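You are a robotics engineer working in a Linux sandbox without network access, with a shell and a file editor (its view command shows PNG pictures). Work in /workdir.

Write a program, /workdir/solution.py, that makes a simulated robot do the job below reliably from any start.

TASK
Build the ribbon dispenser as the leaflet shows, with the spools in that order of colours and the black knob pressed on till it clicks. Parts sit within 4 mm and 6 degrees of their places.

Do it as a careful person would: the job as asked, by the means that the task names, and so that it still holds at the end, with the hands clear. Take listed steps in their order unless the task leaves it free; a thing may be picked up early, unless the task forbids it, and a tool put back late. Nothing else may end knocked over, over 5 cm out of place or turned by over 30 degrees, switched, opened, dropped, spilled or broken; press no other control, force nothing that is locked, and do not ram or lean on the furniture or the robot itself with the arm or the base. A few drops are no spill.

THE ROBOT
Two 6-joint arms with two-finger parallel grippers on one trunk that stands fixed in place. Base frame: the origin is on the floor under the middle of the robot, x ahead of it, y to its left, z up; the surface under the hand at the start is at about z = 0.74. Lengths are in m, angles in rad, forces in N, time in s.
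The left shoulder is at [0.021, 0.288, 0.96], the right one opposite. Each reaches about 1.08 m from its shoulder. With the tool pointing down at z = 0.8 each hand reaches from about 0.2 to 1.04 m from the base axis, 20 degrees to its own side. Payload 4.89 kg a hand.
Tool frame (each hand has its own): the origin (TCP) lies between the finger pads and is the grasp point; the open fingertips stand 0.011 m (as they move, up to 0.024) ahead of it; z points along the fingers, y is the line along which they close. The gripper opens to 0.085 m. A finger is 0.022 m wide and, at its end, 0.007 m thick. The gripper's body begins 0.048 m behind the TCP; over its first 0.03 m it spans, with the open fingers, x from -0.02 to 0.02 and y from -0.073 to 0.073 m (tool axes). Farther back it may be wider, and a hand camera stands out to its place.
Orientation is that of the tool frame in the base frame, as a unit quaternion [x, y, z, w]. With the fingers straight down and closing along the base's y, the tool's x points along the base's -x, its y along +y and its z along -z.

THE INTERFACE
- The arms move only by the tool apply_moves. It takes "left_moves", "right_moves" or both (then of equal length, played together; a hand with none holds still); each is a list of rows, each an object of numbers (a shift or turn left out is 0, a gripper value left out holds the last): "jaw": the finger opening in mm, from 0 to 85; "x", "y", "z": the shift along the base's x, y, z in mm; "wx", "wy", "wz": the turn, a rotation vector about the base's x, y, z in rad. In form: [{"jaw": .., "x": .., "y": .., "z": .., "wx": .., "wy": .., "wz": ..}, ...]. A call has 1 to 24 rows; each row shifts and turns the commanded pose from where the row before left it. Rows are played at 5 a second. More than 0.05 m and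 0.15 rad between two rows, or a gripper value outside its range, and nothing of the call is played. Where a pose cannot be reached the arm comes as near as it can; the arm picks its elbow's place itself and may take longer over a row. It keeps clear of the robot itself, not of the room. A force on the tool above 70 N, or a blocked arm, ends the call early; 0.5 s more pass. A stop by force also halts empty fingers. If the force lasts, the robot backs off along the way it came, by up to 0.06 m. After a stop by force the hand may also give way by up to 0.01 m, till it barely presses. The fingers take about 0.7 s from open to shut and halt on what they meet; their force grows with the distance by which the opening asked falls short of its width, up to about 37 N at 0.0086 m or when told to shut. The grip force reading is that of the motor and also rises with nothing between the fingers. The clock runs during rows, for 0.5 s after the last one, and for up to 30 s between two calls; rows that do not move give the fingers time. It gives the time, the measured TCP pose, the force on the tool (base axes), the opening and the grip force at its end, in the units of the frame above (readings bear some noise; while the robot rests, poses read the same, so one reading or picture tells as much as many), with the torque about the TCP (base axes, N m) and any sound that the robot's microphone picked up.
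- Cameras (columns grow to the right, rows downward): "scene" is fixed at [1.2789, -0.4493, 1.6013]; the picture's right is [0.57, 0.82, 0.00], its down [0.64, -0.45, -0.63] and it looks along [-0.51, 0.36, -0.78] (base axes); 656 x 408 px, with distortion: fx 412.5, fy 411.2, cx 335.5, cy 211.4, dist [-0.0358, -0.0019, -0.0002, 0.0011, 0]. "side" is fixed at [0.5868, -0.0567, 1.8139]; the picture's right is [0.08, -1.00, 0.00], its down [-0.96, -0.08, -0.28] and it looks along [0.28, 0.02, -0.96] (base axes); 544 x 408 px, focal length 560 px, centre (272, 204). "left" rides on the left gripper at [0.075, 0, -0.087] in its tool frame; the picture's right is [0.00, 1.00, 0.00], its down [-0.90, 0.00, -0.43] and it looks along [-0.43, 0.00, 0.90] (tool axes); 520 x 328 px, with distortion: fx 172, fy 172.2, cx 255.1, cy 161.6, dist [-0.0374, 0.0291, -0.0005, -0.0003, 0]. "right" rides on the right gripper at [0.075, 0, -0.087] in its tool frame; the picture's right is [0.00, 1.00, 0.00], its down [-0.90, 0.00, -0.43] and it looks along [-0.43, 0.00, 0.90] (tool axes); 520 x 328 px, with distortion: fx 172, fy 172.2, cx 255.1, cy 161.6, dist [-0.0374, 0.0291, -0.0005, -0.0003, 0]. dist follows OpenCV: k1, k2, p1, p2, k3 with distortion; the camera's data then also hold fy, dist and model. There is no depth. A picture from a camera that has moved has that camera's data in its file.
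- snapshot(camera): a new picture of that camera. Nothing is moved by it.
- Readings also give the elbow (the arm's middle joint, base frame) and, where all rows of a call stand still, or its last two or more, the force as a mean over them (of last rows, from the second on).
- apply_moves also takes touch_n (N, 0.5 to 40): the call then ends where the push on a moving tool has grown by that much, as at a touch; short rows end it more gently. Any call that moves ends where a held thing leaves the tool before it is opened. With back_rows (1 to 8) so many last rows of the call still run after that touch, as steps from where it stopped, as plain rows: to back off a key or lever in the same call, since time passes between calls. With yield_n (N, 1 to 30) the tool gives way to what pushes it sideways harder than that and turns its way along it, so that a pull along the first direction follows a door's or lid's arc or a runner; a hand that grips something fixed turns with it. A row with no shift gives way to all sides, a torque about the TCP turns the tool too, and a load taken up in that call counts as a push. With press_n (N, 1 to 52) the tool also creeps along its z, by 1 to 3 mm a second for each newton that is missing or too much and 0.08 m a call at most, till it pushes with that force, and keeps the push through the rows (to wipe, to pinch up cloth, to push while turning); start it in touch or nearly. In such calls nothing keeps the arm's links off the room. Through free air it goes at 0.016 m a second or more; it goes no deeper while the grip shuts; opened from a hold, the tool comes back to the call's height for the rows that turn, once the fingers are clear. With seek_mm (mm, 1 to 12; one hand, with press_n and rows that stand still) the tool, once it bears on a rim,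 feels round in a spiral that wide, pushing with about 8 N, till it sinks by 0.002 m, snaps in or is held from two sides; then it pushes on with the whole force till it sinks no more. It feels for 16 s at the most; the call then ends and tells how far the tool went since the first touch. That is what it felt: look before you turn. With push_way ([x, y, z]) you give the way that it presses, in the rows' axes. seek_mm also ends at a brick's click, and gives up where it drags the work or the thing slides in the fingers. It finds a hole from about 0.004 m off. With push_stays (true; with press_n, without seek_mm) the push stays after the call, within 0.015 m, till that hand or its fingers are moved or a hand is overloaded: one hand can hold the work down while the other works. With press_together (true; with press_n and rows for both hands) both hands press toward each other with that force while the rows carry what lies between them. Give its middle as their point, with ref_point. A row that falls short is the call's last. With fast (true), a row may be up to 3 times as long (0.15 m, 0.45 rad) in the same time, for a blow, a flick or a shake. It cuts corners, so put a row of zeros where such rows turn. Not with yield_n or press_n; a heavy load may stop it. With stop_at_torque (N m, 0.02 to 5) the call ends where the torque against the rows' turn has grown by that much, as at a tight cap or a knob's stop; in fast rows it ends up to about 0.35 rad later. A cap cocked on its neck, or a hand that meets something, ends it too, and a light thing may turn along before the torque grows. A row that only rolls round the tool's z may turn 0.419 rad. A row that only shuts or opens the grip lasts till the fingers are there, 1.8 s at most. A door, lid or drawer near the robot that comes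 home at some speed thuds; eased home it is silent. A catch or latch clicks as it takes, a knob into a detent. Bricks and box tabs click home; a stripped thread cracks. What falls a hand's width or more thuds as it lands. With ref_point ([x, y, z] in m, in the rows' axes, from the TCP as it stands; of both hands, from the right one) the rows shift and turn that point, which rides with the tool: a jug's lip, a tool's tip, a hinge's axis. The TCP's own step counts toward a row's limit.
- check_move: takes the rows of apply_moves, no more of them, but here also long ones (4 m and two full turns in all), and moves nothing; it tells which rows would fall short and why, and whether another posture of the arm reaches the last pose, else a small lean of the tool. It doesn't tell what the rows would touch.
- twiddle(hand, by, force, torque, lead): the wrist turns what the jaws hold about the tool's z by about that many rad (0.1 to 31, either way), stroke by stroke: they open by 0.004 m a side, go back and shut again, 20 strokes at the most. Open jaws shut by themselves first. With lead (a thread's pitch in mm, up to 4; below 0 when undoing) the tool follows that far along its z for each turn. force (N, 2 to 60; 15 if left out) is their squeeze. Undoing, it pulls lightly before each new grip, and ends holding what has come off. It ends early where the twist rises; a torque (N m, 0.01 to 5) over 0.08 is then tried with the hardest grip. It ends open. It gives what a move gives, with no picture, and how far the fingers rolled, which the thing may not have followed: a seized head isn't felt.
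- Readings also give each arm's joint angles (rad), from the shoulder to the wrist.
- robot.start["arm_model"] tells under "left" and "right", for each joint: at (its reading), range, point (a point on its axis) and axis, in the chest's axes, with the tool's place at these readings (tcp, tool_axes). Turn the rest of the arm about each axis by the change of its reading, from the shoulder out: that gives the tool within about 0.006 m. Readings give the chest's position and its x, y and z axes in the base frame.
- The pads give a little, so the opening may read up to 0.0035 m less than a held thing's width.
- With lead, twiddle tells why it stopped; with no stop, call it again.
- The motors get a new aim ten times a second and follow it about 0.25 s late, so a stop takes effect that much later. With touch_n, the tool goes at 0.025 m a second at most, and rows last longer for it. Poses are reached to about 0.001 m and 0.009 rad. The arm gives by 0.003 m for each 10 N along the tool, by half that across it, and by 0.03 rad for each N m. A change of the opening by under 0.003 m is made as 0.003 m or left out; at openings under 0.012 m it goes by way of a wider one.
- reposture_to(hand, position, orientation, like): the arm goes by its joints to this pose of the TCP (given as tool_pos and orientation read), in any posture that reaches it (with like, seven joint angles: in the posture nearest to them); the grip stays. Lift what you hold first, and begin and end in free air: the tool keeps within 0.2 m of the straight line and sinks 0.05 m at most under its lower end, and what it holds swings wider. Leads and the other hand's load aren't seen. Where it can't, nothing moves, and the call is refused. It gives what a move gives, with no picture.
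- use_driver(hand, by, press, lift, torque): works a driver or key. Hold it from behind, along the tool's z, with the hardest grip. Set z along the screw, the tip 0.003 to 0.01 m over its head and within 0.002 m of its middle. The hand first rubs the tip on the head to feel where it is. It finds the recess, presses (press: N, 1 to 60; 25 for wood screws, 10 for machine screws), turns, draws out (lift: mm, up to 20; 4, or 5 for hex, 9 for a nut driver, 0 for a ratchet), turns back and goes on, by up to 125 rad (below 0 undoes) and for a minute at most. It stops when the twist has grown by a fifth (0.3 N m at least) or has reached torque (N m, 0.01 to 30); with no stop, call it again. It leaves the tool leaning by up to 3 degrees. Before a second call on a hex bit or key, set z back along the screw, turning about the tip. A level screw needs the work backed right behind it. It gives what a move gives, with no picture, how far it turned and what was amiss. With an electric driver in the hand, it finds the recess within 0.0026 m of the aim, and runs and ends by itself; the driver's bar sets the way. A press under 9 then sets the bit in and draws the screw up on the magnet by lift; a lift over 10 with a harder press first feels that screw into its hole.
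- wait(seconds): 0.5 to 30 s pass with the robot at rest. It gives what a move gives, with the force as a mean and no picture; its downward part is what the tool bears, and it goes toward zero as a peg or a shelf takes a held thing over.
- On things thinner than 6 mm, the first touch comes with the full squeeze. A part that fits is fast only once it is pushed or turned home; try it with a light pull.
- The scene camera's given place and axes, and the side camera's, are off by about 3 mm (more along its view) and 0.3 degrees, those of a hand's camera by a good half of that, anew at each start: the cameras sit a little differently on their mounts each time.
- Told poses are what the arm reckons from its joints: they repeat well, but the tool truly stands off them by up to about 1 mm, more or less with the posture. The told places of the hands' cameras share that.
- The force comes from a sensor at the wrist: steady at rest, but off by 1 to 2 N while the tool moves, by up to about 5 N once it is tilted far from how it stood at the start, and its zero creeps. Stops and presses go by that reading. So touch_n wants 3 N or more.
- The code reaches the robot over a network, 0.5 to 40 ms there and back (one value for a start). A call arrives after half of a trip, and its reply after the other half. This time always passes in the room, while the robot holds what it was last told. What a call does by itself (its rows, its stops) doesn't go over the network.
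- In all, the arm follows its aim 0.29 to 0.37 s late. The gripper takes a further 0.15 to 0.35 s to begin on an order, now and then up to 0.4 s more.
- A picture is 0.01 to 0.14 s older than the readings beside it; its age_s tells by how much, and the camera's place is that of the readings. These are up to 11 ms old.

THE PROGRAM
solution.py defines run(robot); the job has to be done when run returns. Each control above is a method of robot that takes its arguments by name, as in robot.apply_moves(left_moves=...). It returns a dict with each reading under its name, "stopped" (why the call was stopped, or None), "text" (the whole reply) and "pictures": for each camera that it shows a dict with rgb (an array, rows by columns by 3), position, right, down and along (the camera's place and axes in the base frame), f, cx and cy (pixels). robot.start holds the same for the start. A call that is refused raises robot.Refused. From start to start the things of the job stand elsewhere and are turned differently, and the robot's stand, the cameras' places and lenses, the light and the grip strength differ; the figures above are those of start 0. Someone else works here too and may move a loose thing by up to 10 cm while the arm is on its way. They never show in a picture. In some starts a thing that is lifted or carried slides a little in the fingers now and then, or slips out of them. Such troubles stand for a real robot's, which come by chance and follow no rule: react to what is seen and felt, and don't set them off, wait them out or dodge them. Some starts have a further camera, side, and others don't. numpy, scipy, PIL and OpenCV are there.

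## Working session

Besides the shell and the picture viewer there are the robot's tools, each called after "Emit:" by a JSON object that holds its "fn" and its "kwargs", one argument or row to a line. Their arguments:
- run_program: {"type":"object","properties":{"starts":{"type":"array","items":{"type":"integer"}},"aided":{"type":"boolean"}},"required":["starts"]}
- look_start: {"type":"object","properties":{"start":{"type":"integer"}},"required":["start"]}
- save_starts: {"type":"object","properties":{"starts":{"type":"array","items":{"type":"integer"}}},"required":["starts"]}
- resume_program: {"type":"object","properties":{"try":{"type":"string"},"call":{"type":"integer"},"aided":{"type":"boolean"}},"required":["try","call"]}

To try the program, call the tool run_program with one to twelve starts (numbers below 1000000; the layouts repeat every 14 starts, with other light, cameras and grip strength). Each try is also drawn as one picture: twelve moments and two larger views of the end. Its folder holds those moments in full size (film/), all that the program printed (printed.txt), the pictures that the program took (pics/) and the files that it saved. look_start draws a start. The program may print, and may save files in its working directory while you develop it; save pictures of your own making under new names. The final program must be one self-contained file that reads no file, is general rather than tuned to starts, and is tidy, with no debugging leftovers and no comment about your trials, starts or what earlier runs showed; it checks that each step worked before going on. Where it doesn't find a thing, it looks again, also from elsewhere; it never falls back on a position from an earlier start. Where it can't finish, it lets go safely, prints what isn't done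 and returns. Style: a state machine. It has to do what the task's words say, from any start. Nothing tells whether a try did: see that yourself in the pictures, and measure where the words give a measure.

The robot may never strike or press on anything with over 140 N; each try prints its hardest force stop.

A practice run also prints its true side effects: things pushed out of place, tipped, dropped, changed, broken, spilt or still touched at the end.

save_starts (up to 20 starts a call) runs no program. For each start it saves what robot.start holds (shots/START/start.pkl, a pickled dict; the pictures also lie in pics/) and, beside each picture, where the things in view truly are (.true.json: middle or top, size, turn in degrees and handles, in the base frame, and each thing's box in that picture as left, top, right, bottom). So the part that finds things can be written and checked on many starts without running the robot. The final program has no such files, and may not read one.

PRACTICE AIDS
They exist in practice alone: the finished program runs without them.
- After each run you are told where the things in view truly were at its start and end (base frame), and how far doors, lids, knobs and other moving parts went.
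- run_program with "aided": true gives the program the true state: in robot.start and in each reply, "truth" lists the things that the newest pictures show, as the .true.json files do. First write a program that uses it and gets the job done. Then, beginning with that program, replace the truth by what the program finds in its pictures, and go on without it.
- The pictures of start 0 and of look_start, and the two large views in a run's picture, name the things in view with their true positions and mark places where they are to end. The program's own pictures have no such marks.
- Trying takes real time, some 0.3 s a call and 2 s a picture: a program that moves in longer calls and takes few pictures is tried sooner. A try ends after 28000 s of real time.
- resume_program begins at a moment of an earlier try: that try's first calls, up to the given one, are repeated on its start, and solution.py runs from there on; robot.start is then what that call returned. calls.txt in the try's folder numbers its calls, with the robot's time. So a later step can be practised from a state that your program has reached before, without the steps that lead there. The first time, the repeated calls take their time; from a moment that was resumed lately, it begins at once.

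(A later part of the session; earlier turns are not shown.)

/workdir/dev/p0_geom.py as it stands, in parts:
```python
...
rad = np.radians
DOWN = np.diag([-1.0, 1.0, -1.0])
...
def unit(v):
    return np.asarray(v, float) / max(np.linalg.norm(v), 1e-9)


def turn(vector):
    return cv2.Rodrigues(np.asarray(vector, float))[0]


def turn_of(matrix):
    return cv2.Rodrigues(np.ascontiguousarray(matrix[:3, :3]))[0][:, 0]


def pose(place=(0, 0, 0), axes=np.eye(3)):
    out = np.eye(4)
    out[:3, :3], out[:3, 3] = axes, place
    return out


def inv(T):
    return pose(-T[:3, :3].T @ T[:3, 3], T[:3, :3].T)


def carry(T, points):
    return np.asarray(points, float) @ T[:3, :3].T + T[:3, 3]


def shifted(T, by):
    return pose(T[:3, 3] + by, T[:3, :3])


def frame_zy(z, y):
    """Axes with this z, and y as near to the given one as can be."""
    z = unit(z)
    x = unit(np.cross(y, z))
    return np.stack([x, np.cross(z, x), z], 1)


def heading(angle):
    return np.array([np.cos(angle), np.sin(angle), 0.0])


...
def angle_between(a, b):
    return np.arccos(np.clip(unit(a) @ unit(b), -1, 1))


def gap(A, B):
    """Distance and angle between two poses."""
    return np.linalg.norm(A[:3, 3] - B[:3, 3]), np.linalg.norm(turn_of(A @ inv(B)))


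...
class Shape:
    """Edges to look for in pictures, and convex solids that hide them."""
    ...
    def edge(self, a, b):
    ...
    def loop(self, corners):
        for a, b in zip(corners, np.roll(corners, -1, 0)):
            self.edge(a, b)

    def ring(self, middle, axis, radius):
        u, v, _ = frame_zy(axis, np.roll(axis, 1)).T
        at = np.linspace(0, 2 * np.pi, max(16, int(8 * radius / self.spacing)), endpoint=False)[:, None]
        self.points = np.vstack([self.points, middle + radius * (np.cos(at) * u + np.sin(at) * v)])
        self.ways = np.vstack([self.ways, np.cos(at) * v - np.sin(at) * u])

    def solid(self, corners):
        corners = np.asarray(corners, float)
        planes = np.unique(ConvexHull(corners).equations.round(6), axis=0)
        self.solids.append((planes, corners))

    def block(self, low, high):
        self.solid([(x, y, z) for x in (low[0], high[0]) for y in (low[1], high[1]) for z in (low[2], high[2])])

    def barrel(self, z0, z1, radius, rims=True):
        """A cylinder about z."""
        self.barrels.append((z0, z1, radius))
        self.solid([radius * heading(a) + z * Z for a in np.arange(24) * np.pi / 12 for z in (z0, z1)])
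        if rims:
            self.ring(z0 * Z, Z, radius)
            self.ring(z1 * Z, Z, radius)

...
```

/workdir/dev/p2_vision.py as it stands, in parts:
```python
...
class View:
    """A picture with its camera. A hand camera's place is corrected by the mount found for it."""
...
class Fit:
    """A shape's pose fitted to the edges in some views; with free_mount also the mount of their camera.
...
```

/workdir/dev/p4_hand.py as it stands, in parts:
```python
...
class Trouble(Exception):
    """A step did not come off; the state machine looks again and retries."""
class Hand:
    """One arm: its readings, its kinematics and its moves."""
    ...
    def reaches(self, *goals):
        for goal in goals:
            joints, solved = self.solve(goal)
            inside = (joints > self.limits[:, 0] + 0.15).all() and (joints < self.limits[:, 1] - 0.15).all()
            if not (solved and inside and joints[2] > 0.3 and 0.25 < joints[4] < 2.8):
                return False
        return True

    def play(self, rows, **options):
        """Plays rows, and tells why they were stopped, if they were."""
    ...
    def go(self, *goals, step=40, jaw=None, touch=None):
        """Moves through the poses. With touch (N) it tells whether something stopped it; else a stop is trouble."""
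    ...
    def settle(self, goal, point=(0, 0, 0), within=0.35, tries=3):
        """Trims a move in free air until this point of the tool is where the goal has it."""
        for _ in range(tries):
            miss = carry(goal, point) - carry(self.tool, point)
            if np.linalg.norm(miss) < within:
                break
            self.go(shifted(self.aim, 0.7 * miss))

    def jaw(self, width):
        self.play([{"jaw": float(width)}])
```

View /workdir/v/a.png

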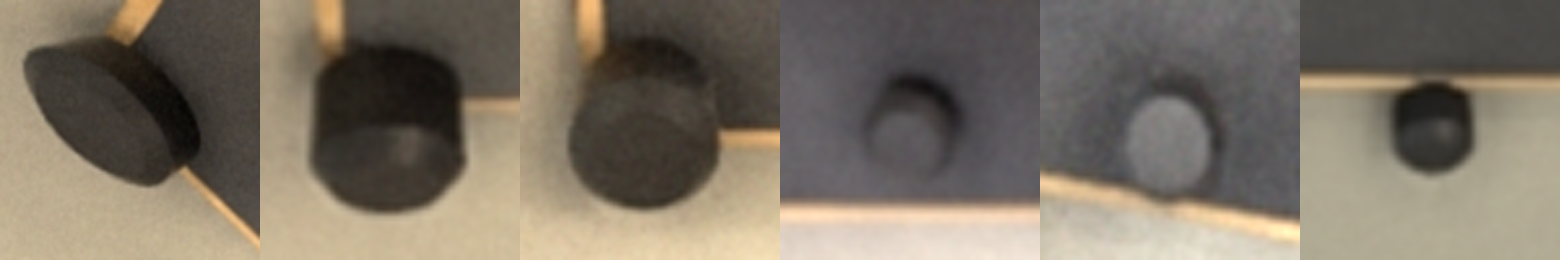

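```bash
cd /workdir/dev; cat > p1_parts.py <<'E'
# ---------------------------------------------------------------- the kit
# The base's frame lies on its top face: x along it to the right, y away from the ruler strip.

PLATE = np.array([96.0, 57.0, 20.0])      # half length, half width, thickness
MORTISE = np.array([70.4, 0.7, 0.0])      # the middle of the right one
AXLE = np.array([0.0, 17.1, 26.3])        # the middle of the spindle's line
NOTCH = np.array([0.0, -29.2, 18.0])      # the middle of the guide bar
PITCH = 26.2                              # from spool to spool
RAILS = 24.2                              # half the width over the cradle's rails
ALONG_AXLE = frame_zy(X, Y)


def base_shape():
    shape = Shape()
    long, wide, thick = PLATE
    shape.block((-long, -wide, -thick), (long, wide, 0))
    shape.loop([(-long, -wide, 0), (long, -wide, 0), (long, wide, 0), (-long, wide, 0)])
    shape.loop([(-90.6, -44.9, 0.4), (90.6, -44.9, 0.4), (90.6, -56.6, 0.4), (-90.6, -56.6, 0.4)])
    for side in (-1, 1):
        shape.loop([MORTISE * [side, 1, 1] + (6.35 * a, 20.45 * b, 0) for a, b in ((-1, -1), (1, -1), (1, 1), (-1, 1))])
        rail = [(AXLE[1] + side * y, z) for y, z in ((RAILS, 0), (RAILS, 7.8), (19.7, 7.8), (11, 0))]
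        shape.solid([(x, y, z) for x in (-63.4, 63.4) for y, z in rail])
        for y, z in rail[:3]:
            shape.edge((-63.4, y, z), (63.4, y, z))
        for x in (-63.4, 63.4):
            shape.loop([(x, y, z) for y, z in rail])
    for x in PITCH * (np.arange(4) - 1.5):
        shape.block((x - 1.5, AXLE[1] - 20, 0), (x + 1.5, AXLE[1] + 20, 11))
        for side in (-1.5, 1.5):
            shape.edge((x + side, AXLE[1] - 20, 11), (x + side, AXLE[1] + 20, 11))
    return shape


def cheek_shape():
    """x runs through it, y from the hook to the back, z up from the shoulder over the tenon."""
    shape = Shape()
    crown = [(-23.4, 24.5), (-3.9, 42.2), (10.3, 48.4), (23.3, 48.3), (36.2, 42.5), (43, 30.4)]
    rim = [(-20, 0), (-42.8, 0), (-42.8, 26), (-36.4, 26), (-36.4, 11.9), (-23.4, 11.9)] + crown + [(43, 0), (20, 0)]
    shape.solid([(x, y, z) for x in (-6, 6) for y, z in crown + [(43, 0), (-23.4, 0)]])
    shape.block((-6, -20, -12), (6, 20, 1))
    shape.block((-6, -42.8, 0), (6, -22, 11.9))
    shape.block((-6, -42.8, 0), (6, -36.4, 26))
    for x in (-6, 6):
        for a, b in zip(rim, rim[1:]):
            shape.edge((x, *a), (x, *b))
        shape.ring(np.array([x, 16.3, 26.4]), X, 6.3)
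    for y, z in rim[1:7] + rim[-2:-1]:
        shape.edge((-6, y, z), (6, y, z))
    return shape


def spool_shape():
    shape = Shape()
    shape.barrel(10, 11, 26, rims=False)
    shape.barrel(-11, -10, 26, rims=False)
    shape.barrels.clear()
    shape.barrel(-10, 10, 24.1, rims=False)
    for z in (-11, 11):
        for radius in (26, 12, 7.4):
            shape.ring(z * Z, Z, radius)
    return shape


def spindle_shape():
    """The head is at +z."""
    shape = Shape()
    shape.barrel(-87, 76.4, 6, rims=False)
    shape.barrel(76.4, 90, 12)
    shape.ring(-90 * Z, Z, 3)
    return shape


def bar_shape():
    shape = Shape()
    shape.barrel(-77.5, 77.5, 6, rims=False)
    shape.barrel(77.5, 81.2, 8.4)
    shape.barrel(-81.2, -77.5, 8.4)
    return shape


def knob_shape():
    """The cap is at +z, the socket at -z."""
    shape = Shape(1.5)
    shape.barrel(-10, 6, 12.5)
    shape.solid([r * heading(a) + z * Z for a in np.arange(12) * np.pi / 6 for r, z in ((12.5, 6), (10, 10))])
    shape.ring(10 * Z, Z, 10)
    return shape


def tip_ahead(width):
    """How far the fingertips stand ahead of the tool's origin at this opening."""
    return np.sqrt(57.5 ** 2 - (width / 2 - 5.7) ** 2) - 33


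def gripper_shape(width):
    shape = Shape()
    half, tip = width / 2, tip_ahead(width)
    links = ((11.5, ((half, tip), (half + 8, tip), (half, tip - 38), (half + 16, tip - 38))),
             (14, ((half + 2, tip - 36), (half + 16, tip - 34), (half + 32, tip - 58), (half + 26, tip - 68),
                   (half + 1, tip - 50))),
             (20, ((half + 1, tip - 39), (half + 14, tip - 42), (6, -78), (20, -82))),
             (14, ((half + 20, tip - 58), (half + 32, tip - 58), (28, -85), (66, -92))))
    for side in (-1, 1):
        for depth, profile in links:
            shape.solid([(x, side * y, z) for x in (-depth, depth) for y, z in profile])
    shape.solid([(side * x, y, z) for side in (-1, 1) for y in (-36, 36) for x, z in ((20, -63), (37, -85), (42, -240))])
    shape.block((60, -17, -122), (105, 17, -89))
    return shape
E
cat > p5_job.py <<'E'
# ---------------------------------------------------------------- the job

class Part:
    def __init__(self, name, kind, shape, seat=None):
        self.name, self.kind, self.shape = name, kind, shape
        self.seat = seat          # its place in the base's frame
        self.pose = None          # where it was last seen
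        self.fitted = False


class Rig:
    """The robot with its newest reading."""

    def __init__(self, robot):
        self.robot, self.reading = robot, robot.start
        self.left, self.right = Hand(self, "left"), Hand(self, "right")
        self.hands = {"left": self.left, "right": self.right}

    def call(self, control, **arguments):
        try:
            self.reading = getattr(self.robot, control)(**arguments)
        except self.robot.Refused as refusal:
            raise Trouble("refused: %s" % refusal)

    def view(self, camera, picture=None):
        picture = picture or self.robot.snapshot(camera=camera)["pictures"][camera]
        grippers = [(gripper_shape(hand.width), hand.tool) for hand in self.hands.values()]
        return View(picture, self.hands[camera].mount if camera in self.hands else None, grippers)


def leaned(azimuth, lean=0.0):
    """Tool axes with the camera looking toward the azimuth, and the fingers leaned that way."""
    return turn(Z * azimuth) @ turn(-Y * lean) @ DOWN


def look_pose(target, distance, azimuth, lean, high=rad(12)):
    """The tool's pose that shows the target this far off and this much above the picture's middle."""
    axes, slant = leaned(azimuth, lean), rad(25.5) - high
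    sight = axes @ [-np.sin(slant), 0, np.cos(slant)]
    return pose(target - distance * sight - axes @ [75, 0, -87], axes)


def pinch(point, way, closing, width, depth):
    """The tool's pose whose pads, shut to this width, hold the point that far from their tips."""
    return pose(np.asarray(point) - unit(way) * (tip_ahead(width) - depth), frame_zy(way, closing))


def backed(T, by):
    return shifted(T, -by * T[:3, 2])


class Job:
    def __init__(self, robot):
        self.rig = Rig(robot)
        self.left, self.right = self.rig.left, self.rig.right
        self.table = 740.0
        self.base = Part("base", "base", base_shape())
        cheek, spool = cheek_shape(), spool_shape()
        self.cheeks = [Part(name + " cheek", "cheek", cheek, pose(MORTISE * [side, 1, 1]))
                       for name, side in (("left", -1), ("right", 1))]
        self.spools = [Part(colour + " spool", "spool", spool) for colour in ("purple", "teal", "yellow", "pink", "red")]
        for i, part in enumerate(self.spools):
            part.seat = pose(AXLE + (i - 2) * PITCH * X, ALONG_AXLE)
        self.spindle = Part("spindle", "spindle", spindle_shape(), pose(AXLE + 0.4 * X, ALONG_AXLE))
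        self.knob = Part("knob", "knob", knob_shape(), pose(AXLE - 87.5 * X, frame_zy(-X, Y)))
        self.bar = Part("guide bar", "bar", bar_shape(), pose(NOTCH, ALONG_AXLE))
        self.parts = self.cheeks + self.spools + [self.spindle, self.knob, self.bar]

    # ------------------------------------------------------------ where things are

    def others(self, *but):
        """Shapes and poses of all known things but these."""
        for hand in (self.left, self.right):
            if hand.held:
                hand.held[0].pose = hand.tool @ hand.held[1]
        for part in self.parts:
            if part.fitted:
                part.pose = self.base.pose @ part.seat
        return [(part.shape, part.pose) for part in [self.base] + self.parts
                if part.pose is not None and part not in but]

    def track_base(self, view):
        fit = Fit(self.base.shape, self.base.pose, [view], [4, 4, 1, .003, .003, .03], others=self.others(self.base))
        note("base", fit, view)
        if fit.share < 0.55 or fit.count < 50:
            raise Trouble("the base is not where it was")
        self.base.pose = fit.pose

    def track_held(self, hand, views, slack=(4, 0.4, 4, .015, .12, .03)):
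        part, grip = hand.held
        fit = Fit(part.shape, hand.tool @ grip, views, slack, others=self.others(part), axes=hand.tool[:3, :3])
        note("held " + part.name, fit, views[-1], hand.tool @ grip)
        if fit.share < 0.45:
            raise Trouble("the %s is not in the hand as it was taken" % part.name)
        hand.held = (part, inv(hand.tool) @ fit.pose)

    # ------------------------------------------------------------ moving about

    def travel(self, hand, goal, jaw=None, height=135):
        """Up, across above everything on the table, and down."""
        level = self.table + height
        start, way = hand.aim, []
        if gap(start, goal)[0] > 25 or gap(start, goal)[1] > 0.3:
            way = [shifted(T, (level - T[2, 3]) * Z) for T in (start, goal) if T[2, 3] < level - 5]
        hand.go(*way, goal, step=30 if hand.held else 45, jaw=jaw)

    def park(self, hand):
        goal = pose((640, 380 * hand.side, self.table + 200), DOWN)
        if gap(hand.aim, goal)[0] > 5:
            self.travel(hand, goal)

    def clearance(self, tool, width, obstacles):
        """The least distance from the gripper to the table and to the obstacles."""
        cloud = carry(tool, gripper_cloud(round(width)))
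        least = cloud[:, 2].min() - self.table
        for shape, T in obstacles:
            if np.linalg.norm(T[:3, 3] - tool[:3, 3]) < 260:
                local = carry(inv(T), cloud[cloud[:, 2] < T[2, 3] + 80])
                for planes, _ in shape.solids:
                    least = min(least, (local @ planes[:, :3].T + planes[:, 3]).max(1).min(initial=99))
        return least

    # ------------------------------------------------------------ picking up

    def choose(self, hand, part, grasps, opening):
        """The cheapest of the (cost, grasp in the part's frame) that the hand reaches with room to spare."""
        obstacles, best = self.others(part), None
        for cost, grasp in sorted(grasps, key=lambda entry: entry[0]):
            if best and cost > best[0]:
                break
            tool = part.pose @ grasp
            room = min(self.clearance(backed(tool, by), opening, obstacles) for by in (0, 20))
            cost += 8 * max(0, 4 - room)
            if room > 0.8 and (not best or cost < best[0]) and hand.reaches(tool, self.hover(tool)):
                best = cost, grasp
        return best and best[1]

    def hover(self, tool):
        return shifted(backed(tool, 40), 40 * Z)

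    def pick(self, hand, part, grasps, width, opening, slack):
        """Looks from above and from close by, closes on the part and lifts it."""
        for _ in range(4):
            grasp = self.choose(hand, part, grasps(), opening)
            if grasp is None:
                raise Trouble("no way for the %s hand to take the %s" % (hand.name, part.name))
            self.travel(hand, self.hover(part.pose @ grasp), jaw=85)
            before, views = part.pose, [self.rig.view(hand.name)]
            fit = Fit(part.shape, part.pose, views, slack, others=self.others(part))
            note(part.name, fit, views[0], before)
            part.pose = fit.pose
            if gap(before, part.pose)[0] < 8 and gap(before, part.pose)[1] < 0.1:
                break
        hand.go(backed(part.pose @ grasp, 32), jaw=opening)
        views.append(self.rig.view(hand.name))
        fit = Fit(part.shape, part.pose, views, slack, reaches=(3, 2, 1.5), others=self.others(part))
        note(part.name, fit, views[1], part.pose)
        part.pose = fit.pose
        goal = part.pose @ grasp
        hand.go(backed(goal, 30))
        if hand.go(goal, step=5, touch=6):
            if gap(hand.tool, goal)[0] > 4:
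                raise Trouble("the fingers met something on their way round the " + part.name)
            hand.go(backed(hand.aim, 1 + tip_ahead(width) - tip_ahead(opening)))
        self.close_on(hand, part, width)
        hand.go(shifted(hand.aim, 16 * Z), step=8)

    def close_on(self, hand, part, width):
        hand.jaw(0)
        note("closed %s %.1f" % (part.name, hand.width), hand.force)
        if not width - 5 < hand.width < width + 2:
            raise Trouble("the fingers shut to %.0f mm on the %s" % (hand.width, part.name))
        grip = inv(hand.tool) @ part.pose
        hand.held = (part, grip)

    def release(self, hand, opening):
        part, grip = hand.held
        part.pose, hand.held = hand.tool @ grip, None
        hand.jaw(opening)

    # ------------------------------------------------------------ the steps

    def set_base(self, goal):
        hand, base = self.right, self.base

        def grasps():
            for side in (-1, 1):
                for lean in (0, 10, -10, 20, -20):
                    grasp = pinch((0, AXLE[1], 1.5 + 11 * abs(np.sin(rad(lean)))), turn(Y * rad(lean)) @ -Z, side * Y, 48, 0)
                    if hand.reaches(goal @ grasp):
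                        yield abs(lean), grasp
        self.park(self.left)
        self.pick(hand, base, grasps, 2 * RAILS, 60, [8, 8, 1.5, .003, .003, .1])
        tool = goal @ inv(hand.held[1])
        hand.go(shifted(hand.aim, -14 * Z), step=5)
        hand.go(shifted(tool, 2 * Z), step=12)
        hand.go(shifted(tool, -1 * Z), step=2)
        self.release(hand, 62)
        hand.go(shifted(hand.aim, 40 * Z))
        hand.jaw(85)

    def calibrate(self, hand):
        self.park(self.left if hand is self.right else self.right)
        views = []
        for azimuth, lean in ((-45, 0), (0, 28), (50, 0), (90, 25), (130, 0)):
            self.travel(hand, look_pose(self.base.pose[:3, 3], 185, -hand.side * rad(azimuth), rad(lean)), jaw=85, height=90)
            views.append(self.rig.view(hand.name))
        fit = Fit(self.base.shape, self.base.pose, views, [6, 6, 3, .002, .002, .05], reaches=(6, 4, 3, 2, 1.5, 1.5),
                  free_mount=True, others=self.others(self.base))
        note("calibrate", fit, views[0], self.base.pose, hand.mount[:3, 3], turn_of(hand.mount) * 1e3)
        self.base.pose = fit.pose

    def fit_cheek(self, part):
        hand = self.right

        def grasps():
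            for side in (-1, 1):
                for lean in (0, 10, -10, 20, -20):
                    grasp = pinch((0, 6, 30), turn(X * rad(lean)) @ -Z, side * X, 12, 9)
                    if hand.reaches(self.base.pose @ part.seat @ grasp):
                        yield abs(lean) + 30 * (side > 0), grasp
        self.park(self.left)
        self.pick(hand, part, grasps, 12, 30, [6, 6, 2, .03, .03, .08])
        seat = lambda: self.base.pose @ part.seat @ inv(hand.held[1])
        self.travel(hand, shifted(seat(), 30 * Z), height=155)
        self.travel(self.left, look_pose(carry(self.base.pose, part.seat[:3, 3] + 30 * Z), 230, rad(-70), rad(30), rad(-2)), jaw=85)
        self.aim_held(hand, self.left)
        hand.go(shifted(seat(), 15 * Z))
        hand.settle(shifted(seat(), 15 * Z))
        note("over", hand.tool[:3, 3] - seat()[:3, 3], turn_of(hand.tool @ inv(seat())) * 1e3)
        touched = hand.go(shifted(hand.aim, -17 * Z), step=2, touch=5)
        note("down", touched, hand.tool[:3, 3] - seat()[:3, 3], hand.force)
        if hand.tool[2, 3] - seat()[2, 3] > 2:
            hand.play([{}] * 3, press_n=12, seek_mm=3)
            note("seek", hand.tool[:3, 3] - seat()[:3, 3], hand.force, extra(self.rig.reading))
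        self.release(hand, 28)
        hand.go(shifted(hand.aim, 45 * Z))
        part.fitted = True
        self.rig.view("left")

    def aim_held(self, hand, helper=None):
        """Measures the base and the held part, with the other hand's camera too if it is looking."""
        views = [self.rig.view(hand.name)]
        self.track_base(views[0])
        if helper:
            view = self.rig.view(helper.name)
            fit = Fit(self.base.shape, self.base.pose, [view], [2, 2, 1.5, .003, .003, .005], others=self.others(self.base))
            note("helper base", fit, view, self.base.pose)
            view.told = self.base.pose @ inv(fit.pose) @ view.told
            views.append(view)
        self.track_held(hand, views)

    def end_grasps(self, hand, part, width, low, high, leans):
        """Grasps of an upright round part, across its barrel; (low, high) is the barrel's stretch along its axis."""
        up = 1 if part.pose[2, 2] > 0 else -1
        bottom = min(up * low, up * high)
        floor = max(bottom + 3, self.table + 8 - part.pose[2, 3])
        outward = hand.outward(part.pose[:3, 3])
        for azimuth in np.arange(24) * np.pi / 12:
            ahead = heading(azimuth)
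            for cost, lean in leans:
                way = ahead * np.sin(rad(lean)) - up * Z * np.cos(rad(lean))
                corner = up * floor * Z - ahead * np.sign(lean) * 5
                across = ahead * np.cos(rad(lean)) + up * Z * np.sin(rad(lean))
                grasp = pinch(corner + across * np.sign(lean) * 11, way, up * np.cross(Z, ahead), width, 0)
                yield cost + 8 * angle_between(part.pose[:3, :3] @ ahead, outward), grasp

    def fit_spool(self, part):
        giver, taker = self.left, self.right
        self.pick(giver, part, lambda: self.end_grasps(giver, part, 52, -11, 11, ((0, 0), (12, 12), (25, 22))), 52, 66,
                  [6, 6, 4, .15, .15, .15])
        along, back, _ = self.base.pose[:3, :3].T
        middle = carry(self.base.pose, (-150, 10, 0))
        middle[2] = self.table + 95
        axis, way = unit(along * np.sin(rad(55)) - Z * np.cos(rad(55))), unit(-along * np.cos(rad(55)) - Z * np.sin(rad(55)))
        grip = giver.held[1]
        down = grip[:3, 2] * np.sign(grip[2, 2])
        shown = pose(middle, frame_zy(axis, -way)) @ inv(pose(grip[:3, 3], frame_zy(down, Y)))
        self.travel(giver, shown)
        inward = {0: -2.0, 4: 2.0}.get(round(part.seat[0, 3] / PITCH) + 2, 0.0)

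        def take():
            T = giver.tool @ giver.held[1]
            normal = T[:3, 2] * np.sign(T[:3, 2] @ axis)
            closing = np.cross(-giver.tool[:3, 1], normal)
            return pinch(T[:3, 3] - inward * normal, np.cross(normal, closing), closing, 52, 8)
        self.travel(taker, backed(take(), 60), jaw=70)
        self.track_held(giver, [self.rig.view(taker.name), self.rig.view(giver.name)], (3, 1.5, 3, .08, .1, .1))
        taker.go(backed(take(), 35))
        if taker.go(take(), step=5, touch=6):
            raise Trouble("the hands met")
        taker.settle(take())
        part.pose = giver.tool @ giver.held[1]
        self.close_on(taker, part, 52)
        giver.held = None
        giver.jaw(68)
        giver.go(backed(giver.aim, 45))
        self.park(giver)

        def seat():
            grip = taker.held[1]
            normal = grip[:3, 2] * np.sign(grip[0, 2])
            return self.base.pose @ pose(part.seat[:3, 3], frame_zy(X, Z)) @ inv(pose(grip[:3, 3], frame_zy(normal, -Z)))
        self.travel(taker, shifted(seat(), 62 * Z))
        self.aim_held(taker)
        taker.go(shifted(seat(), 56 * Z))
        taker.settle(shifted(seat(), 56 * Z))
        note("over", taker.tool[:3, 3] - seat()[:3, 3], taker.held[1][:3, 3], taker.held[1][:3, 2])
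        touched = taker.go(shifted(taker.aim, -58 * Z), step=4, touch=5)
        note("down", touched, taker.tool[:3, 3] - seat()[:3, 3], taker.force)
        if taker.tool[2, 3] - seat()[2, 3] > 2:
            taker.play([{}] * 3, press_n=10, seek_mm=2)
            note("seek", taker.tool[:3, 3] - seat()[:3, 3], taker.force, extra(self.rig.reading))
        self.release(taker, 60)
        taker.go(shifted(taker.aim, 50 * Z))
        part.fitted = True


@lru_cache(None)
def gripper_cloud(width):
    points = [a + s * (b - a) for _, corners in gripper_shape(width).solids
              for a, b in combinations(corners, 2) for s in np.linspace(0, 1, 7)]
    points = np.array(points)
    return points[np.unique((points / 4).round(), axis=0, return_index=True)[1]]
E
sed -i '1i from functools import lru_cache\nfrom itertools import combinations, permutations\n' p0_geom.py
cat > dev_hooks.py <<'E'

# ---- development hooks
import pickle
np.set_printoptions(precision=1,suppress=True,linewidth=200)
LOG=[]; NOTES=[]; RIG=[]
def extra(reading): return [l for l in reading['text'].split('\n') if not l.startswith(('t:','left_','right_','chest','left joints','right joints'))]
def note(*a):
    out=['%.0f'%RIG[0].reading['t']] if RIG else []
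    fit=None
    for x in a:
        if isinstance(x,Fit): fit=x; out.append('share %.2f n %d at %s'%(x.share,x.count,x.pose[:3,3]))
        elif isinstance(x,View):
            out.append('v%d'%getattr(x,'index',-1))
            if fit is not None and hasattr(x,'index'): LOG[x.index].setdefault('fits',[]).append((a[0],fit.pose,x.camera))
        elif isinstance(x,np.ndarray) and x.shape==(4,4) and fit is not None: out.append('d %s %s'%(fit.pose[:3,3]-x[:3,3],np.degrees(turn_of(fit.pose@inv(x)))))
        else: out.append(str(x))
    NOTES.append(' '.join(out))
_view=Rig.view; _init=Rig.__init__
def view_(s,camera,picture=None):
    truth=None
    if picture is None:
        o=s.robot.snapshot(camera=camera); picture=o['pictures'][camera]; truth=o.get('truth')
    v=_view(s,camera,picture); v.index=len(LOG)
    LOG.append(dict(tag='',cam=camera,pic=picture,read={k:x for k,x in s.reading.items() if k not in('pictures',)},truth=truth,mount=v.mount.copy()))
    return v
def init_(s,robot): _init(s,robot); RIG[:]=[s]
Rig.view=view_; Rig.__init__=init_
def dump():
    pickle.dump(LOG,open('log.pkl','wb')); open('notes.txt','w').write('\n'.join(NOTES)+'\n')
def from_truth(job,truth):
    ch=[]
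    for t in truth:
        c=np.array(t['centre'])*1e3; n=t['name']; R=turn(Z*rad(t.get('yaw',0)))
        if n=='dispenser base': job.base.pose=pose((c[0],c[1],760),R)
        if 'spool' in n and 'board' not in n: [p for p in job.spools if p.name.split()[0]==n.split()[0]][0].pose=pose(c)
        if 'cheek' in n: ch.append(pose(c-19*Z,R))
        if n=='spindle': job.spindle.pose=pose(c,frame_zy(-R[:,1],Z))
        if 'guide' in n: job.bar.pose=pose(c,frame_zy(R[:,1],Z))
        if 'knob' in n: job.knob.pose=pose(c)
    for p,T in zip(job.cheeks,ch): p.pose=T
E
cat > e5.py <<'E'
def run(robot):
    job=Job(robot); from_truth(job,robot.start['truth'])
    try:
        job.set_base(pose((755,-30,760),turn(Z*rad(-90))))
        job.calibrate(job.left); job.calibrate(job.right)
        for p in job.cheeks: job.fit_cheek(p)
        job.park(job.left)
        for i in(0,4,1,3,2): job.fit_spool(job.spools[i])
        job.park(job.right)
    except Trouble as e: note('TROUBLE',e); print(e)
    finally: dump()
E
cat > mk.sh <<'E'
#!/bin/bash
cd /workdir/dev; for f in p0_geom.py p1_parts.py p2_vision.py p3_find.py p4_hand.py p5_job.py; do [ -f $f ] && { cat $f; echo; echo; }; done > all.py
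cat all.py dev_hooks.py "$@" > ../solution.py
E
chmod +x mk.sh; ./mk.sh e5.py; python3 -m py_compile ../solution.py
```

```text
(no output)
```

Emit:
{"fn": "run_program", "kwargs": {
  "starts": [0],
  "aided": true
}}

```text
start 0: the program ran to its end; ended at 294 s after 168 calls; force stops 0; side effects: none; picture: runs/006_start0/film.png
truly, at the start (base frame, m): dispenser base middle [0.86, -0.036, 0.755], turned -37.0 degrees; purple satin spool middle [0.796, 0.323, 0.757], turned -57.0 degrees; teal satin spool middle [0.852, 0.141, 0.757], turned -79.0 degrees; yellow satin spool middle [0.888, 0.361, 0.757], turned 167.0 degrees; pink satin spool middle [0.76, 0.208, 0.755], turned 63.0 degrees; red satin spool middle [0.909, 0.23, 0.757], turned -5.0 degrees; beech cheek middle [0.915, -0.232, 0.777], turned -90.0 degrees; beech cheek middle [0.915, -0.292, 0.777], turned -90.0 degrees; spindle middle [0.834, -0.312, 0.76], turned 0.0 degrees; brass guide bar middle [0.78, -0.312, 0.76], turned 180.0 degrees; end knob middle [0.965, -0.426, 0.756], turned 131.0 degrees; frame board middle [0.865, -0.317, 0.749], turned -90.0 degrees
truly, at the end (base frame, m): dispenser base middle [0.757, -0.029, 0.755], turned -91.0 degrees; purple satin spool middle [0.775, 0.023, 0.785], turned 178.0 degrees; teal satin spool middle [0.761, 0.135, 0.756], turned -122.0 degrees; yellow satin spool middle [0.888, 0.361, 0.757], turned 167.0 degrees; pink satin spool middle [0.76, 0.208, 0.755], turned 63.0 degrees; red satin spool middle [0.773, -0.082, 0.786], turned 179.0 degrees; beech cheek middle [0.76, 0.041, 0.777], turned -91.0 degrees; beech cheek middle [0.756, -0.099, 0.777], turned -92.0 degrees; spindle middle [0.833, -0.314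, 0.76], turned -1.0 degrees; brass guide bar middle [0.78, -0.314, 0.76], turned 179.0 degrees; end knob middle [0.964, -0.428, 0.756], turned 131.0 degrees; spool board middle [0.852, 0.253, 0.743], turned -90.0 degrees; leaflet middle [1.153, -0.032, 0.873], turned -72.0 degrees; frame board middle [0.865, -0.319, 0.749], turned -91.0 degrees
right hand: stopped in row 4 (right hand): the held thing left the tool; the commanded pose is now the measured one
```

```bash
cd /workdir; cat $(ls -d runs/* | tail -1)/notes.txt | cut -c1-260
```

```text
7 base share 0.96 n 963 at [861.5 -36.8 758.4] v0 d [ 1.5 -0.8 -1.6] [ 0.1 -0.3 -0.3]
8 base share 0.96 n 1790 at [861.5 -36.8 758.5] v1 d [-0.1 -0.1  0.1] [ 0.2 -0.2  0. ]
13 closed base 48.1 [-0.2 -0.6  0.8]
36 calibrate share 0.91 n 4655 at [754.3 -29.9 759.3] v2 d [-1.   1.1  0.4] [-0. -0. -0.] [-0.6 -1.1 -1.2] [-6.5  2.   4.3]
53 calibrate share 0.00 n 0 at [754.3 -29.9 759.3] v7 d [0. 0. 0.] [0. 0. 0.] [-0. -0. -0.] [0. 0. 0.]
58 left cheek share 0.87 n 182 at [ 914.4 -234.4  758.8] v12 d [-0.6 -2.4  0.8] [-1.8 -0.2 -0.8]
60 left cheek share 0.88 n 318 at [ 914.  -234.3  758.8] v13 d [-0.4  0.1 -0. ] [-0.2 -0.4 -0. ]
64 closed left cheek 11.8 [0.3 0.4 0.6]
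72 base share 0.93 n 853 at [754.5 -31.2 758. ] v14
72 helper base share 0.90 n 584 at [754.7 -30.  759.7] v15 d [0.2 1.2 1.6] [-0.1 -0.   0.1]
72 held left cheek share 0.75 n 192 at [756.8  39.6 782.5] v15 d [ 0.2 -0.6 -5.9] [ 0.8 -0.9  0.1]
75 over [-0.1  0.6 15.5] [ 0.4  3.5 -0.6]
77 down True [-0.2  0.4 13.4] [ 0.   0.1 -0.3]
95 seek [-1.5 -1.6  0.6] [ 6.3 -0.6  7.3] ['the right tool went since the first touch: [-0.001, -0.0021, -0.0005]']
103 right cheek share 0.94 n 195 at [ 913.5 -296.3  758.2] v17 d [-1.5 -4.3  0.2] [ 1.  -0.5 -0. ]
105 right cheek share 0.80 n 292 at [ 913.4 -296.3  759.5] v18 d [-0.1  0.   1.2] [-1.  -0.1 -0.4]
109 closed right cheek 11.8 [0.7 0.2 0.9]
117 base share 0.92 n 728 at [753.2 -32.4 758.3] v19
117 helper base share 0.82 n 722 at [753.7 -31.6 759.2] v20 d [0.5 0.8 0.9] [ 0.1  0.  -0.2]
117 held right cheek share 0.86 n 209 at [ 751.4 -100.6  782. ] v20 d [ 0.8  0.3 -0.7] [-0.1  0.1  1.1]
121 over [-0.4  0.3 13.1] [-1.3  7.9  6.7]
123 down True [0.2 0.2 2.1] [0.3 0.2 1.3]
140 seek [1.3 1.6 0.5] [-5.6  5.   7.3] ['the right tool went since the first touch: [0.0013, 0.0013, -0.001]']
147 purple spool share 0.92 n 211 at [794.4 323.  759.4] v22 d [-1.6 -0.   2.4] [ 0. -0. -0.]
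149 purple spool share 0.89 n 415 at [794.7 323.  758.7] v23 d [ 0.2  0.1 -0.8] [-0.1 -0.4 -0.5]
154 closed purple spool 52.2 [0.2 0.  0.3]
166 held purple spool share 0.62 n 281 at [763.2 116.8 834.3] v25 d [-2.1 -2.6 -0.8] [-0.8  0.4 -0.6]
173 closed purple spool 51.4 [ 4.2 -0.1  0.8]
184 base share 0.94 n 706 at [756.2 -32.1 757.1] v26
184 held purple spool share 0.79 n 169 at [772.7  17.4 840.2] v26 d [ 0.3  0.6 -3.2] [-2.9 -0.   1.3]
188 over [-0.1  0.9 55.7] [-2.7  0.2 16.4] [-1.   0.   0.1]
189 down True [-0.1  0.5 47.1] [ 1.  -0.1  0.1]
210 seek [ 0.5  1.7 -1.6] [5.  0.8 6.8] ['the right tool went since the first touch: [-0.0005, 0.0, -0.0003]']
215 red spool share 1.00 n 229 at [907.6 230.2 758.7] v27 d [-1.4  0.2  1.7] [-0.4  0.3 -0. ]
216 red spool share 0.97 n 452 at [907.7 230.  758.3] v28 d [ 0.1 -0.2 -0.4] [0.1 0.2 0. ]
221 closed red spool 51.1 [0.  0.3 0.3]
231 held red spool share 0.54 n 242 at [767.5 117.2 834.2] v30 d [-1.5 -2.4  0.2] [ 2.2 -0.4  0.6]
238 closed red spool 51.4 [2.1 0.1 0.9]
248 base share 0.93 n 235 at [757.6 -30.5 757.1] v31
248 held red spool share 0.87 n 202 at [770.5 -87.1 842.8] v31 d [ 0.3 -1.2  1.2] [-2.2 -0.  -0.9]
252 over [ 0.2 -0.7 55.9] [ 3.1  0.4 12.4] [-1. -0.  0.]
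256 down True [ 0.2 -0.4  1.8] [0.1 0.3 1.4]
261 teal spool share 0.94 n 216 at [850.5 141.4 757.9] v32 d [-1.5  0.4  0.9] [ 0.7 -0.1 -0. ]
262 teal spool share 0.91 n 424 at [850.7 141.2 757.6] v33 d [ 0.1 -0.2 -0.3] [-0.2  0.3 -0.2]
267 closed teal spool 52.2 [ 0.3 -0.4  0.4]
277 held teal spool share 0.58 n 258 at [765.8 118.8 833. ] v35 d [-3.1 -1.2 -1. ] [ 0.2  1.  -1.5]
285 closed teal spool 51.4 [ 3.8 -0.8  0.6]
294 TROUBLE right hand: stopped in row 4 (right hand): the held thing left the tool; the commanded pose is now the measured one
```

```bash
cd /workdir && ls -la . dev runs && wc -l dev/*.py && cat dev/mk.sh
```

```text
.:
total 84
drwxr-xr-x  9 agent agent  4096 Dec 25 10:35 .
drwxr-xr-x 22 root  root   4096 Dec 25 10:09 ..
drwxr-xr-x  2 agent agent  4096 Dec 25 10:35 __pycache__
drwxr-xr-x  2 agent agent  4096 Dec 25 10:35 dev
drwxr-xr-x  2 agent agent  4096 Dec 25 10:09 pics
drwxr-xr-x 14 agent agent  4096 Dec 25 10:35 runs
drwxr-xr-x 16 agent agent  4096 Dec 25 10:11 shots
-rw-r--r--  1 agent agent 41410 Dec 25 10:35 solution.py
drwxr-xr-x  3 agent agent  4096 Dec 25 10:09 start0
drwxr-xr-x  2 agent agent  4096 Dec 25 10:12 v

dev:
total 148
drwxr-xr-x 2 agent agent  4096 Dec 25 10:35 .
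drwxr-xr-x 9 agent agent  4096 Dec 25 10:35 ..
-rw-r--r-- 1 agent agent 38863 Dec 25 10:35 all.py
-rw-r--r-- 1 agent agent  2322 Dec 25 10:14 base.py
-rw-r--r-- 1 agent agent  2116 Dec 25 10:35 dev_hooks.py
-rw-r--r-- 1 agent agent  1240 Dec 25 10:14 e1.py
-rw-r--r-- 1 agent agent  1638 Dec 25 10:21 e2.py
-rw-r--r-- 1 agent agent  1246 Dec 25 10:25 e3.py
-rw-r--r-- 1 agent agent   919 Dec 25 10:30 e4.py
-rw-r--r-- 1 agent agent   431 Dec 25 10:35 e5.py
-rwxr-xr-x 1 agent agent   208 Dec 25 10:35 mk.sh
-rw-r--r-- 1 agent agent  5892 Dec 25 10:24 models_dev.py
-rw-r--r-- 1 agent agent   451 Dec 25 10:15 mont.py
-rw-r--r-- 1 agent agent  4857 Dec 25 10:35 p0_geom.py
-rw-r--r-- 1 agent agent  4513 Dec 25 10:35 p1_parts.py
-rw-r--r-- 1 agent agent  7040 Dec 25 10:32 p2_vision.py
-rw-r--r-- 1 agent agent  6550 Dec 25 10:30 p4_hand.py
-rw-r--r-- 1 agent agent 15893 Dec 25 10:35 p5_job.py
-rw-r--r-- 1 agent agent  1358 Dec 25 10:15 vt.py
-rw-r--r-- 1 agent agent  2305 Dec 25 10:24 xb.py

runs:
total 56
drwxr-xr-x 14 agent agent 4096 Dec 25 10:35 .
drwxr-xr-x  9 agent agent 4096 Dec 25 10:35 ..
drwxr-xr-x  4 agent agent 4096 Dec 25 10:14 002_start0
drwxr-xr-x  4 agent agent 4096 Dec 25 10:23 003_start0
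drwxr-xr-x  4 agent agent 4096 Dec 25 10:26 004_start0
drwxr-xr-x  4 agent agent 4096 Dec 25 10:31 005_start1
drwxr-xr-x  4 agent agent 4096 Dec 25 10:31 005_start10
drwxr-xr-x  4 agent agent 4096 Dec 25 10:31 005_start13
drwxr-xr-x  4 agent agent 4096 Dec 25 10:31 005_start2
drwxr-xr-x  4 agent agent 4096 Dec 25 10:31 005_start3
drwxr-xr-x  4 agent agent 4096 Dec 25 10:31 005_start4
drwxr-xr-x  4 agent agent 4096 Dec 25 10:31 005_start7
drwxr-xr-x  4 agent agent 4096 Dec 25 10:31 005_start9
drwxr-xr-x  4 agent agent 4096 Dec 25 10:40 006_start0
  851 dev/all.py
   47 dev/base.py
   40 dev/dev_hooks.py
   24 dev/e1.py
   36 dev/e2.py
   27 dev/e3.py
   16 dev/e4.py
   11 dev/e5.py
   96 dev/models_dev.py
    8 dev/mont.py
  142 dev/p0_geom.py
  108 dev/p1_parts.py
  126 dev/p2_vision.py
  141 dev/p4_hand.py
  324 dev/p5_job.py
   26 dev/vt.py
   40 dev/xb.py
 2063 total
#!/bin/bash
cd /workdir/dev; for f in p0_geom.py p1_parts.py p2_vision.py p3_find.py p4_hand.py p5_job.py; do [ -f $f ] && { cat $f; echo; echo; }; done > all.py
cat all.py dev_hooks.py "$@" > ../solution.py
```

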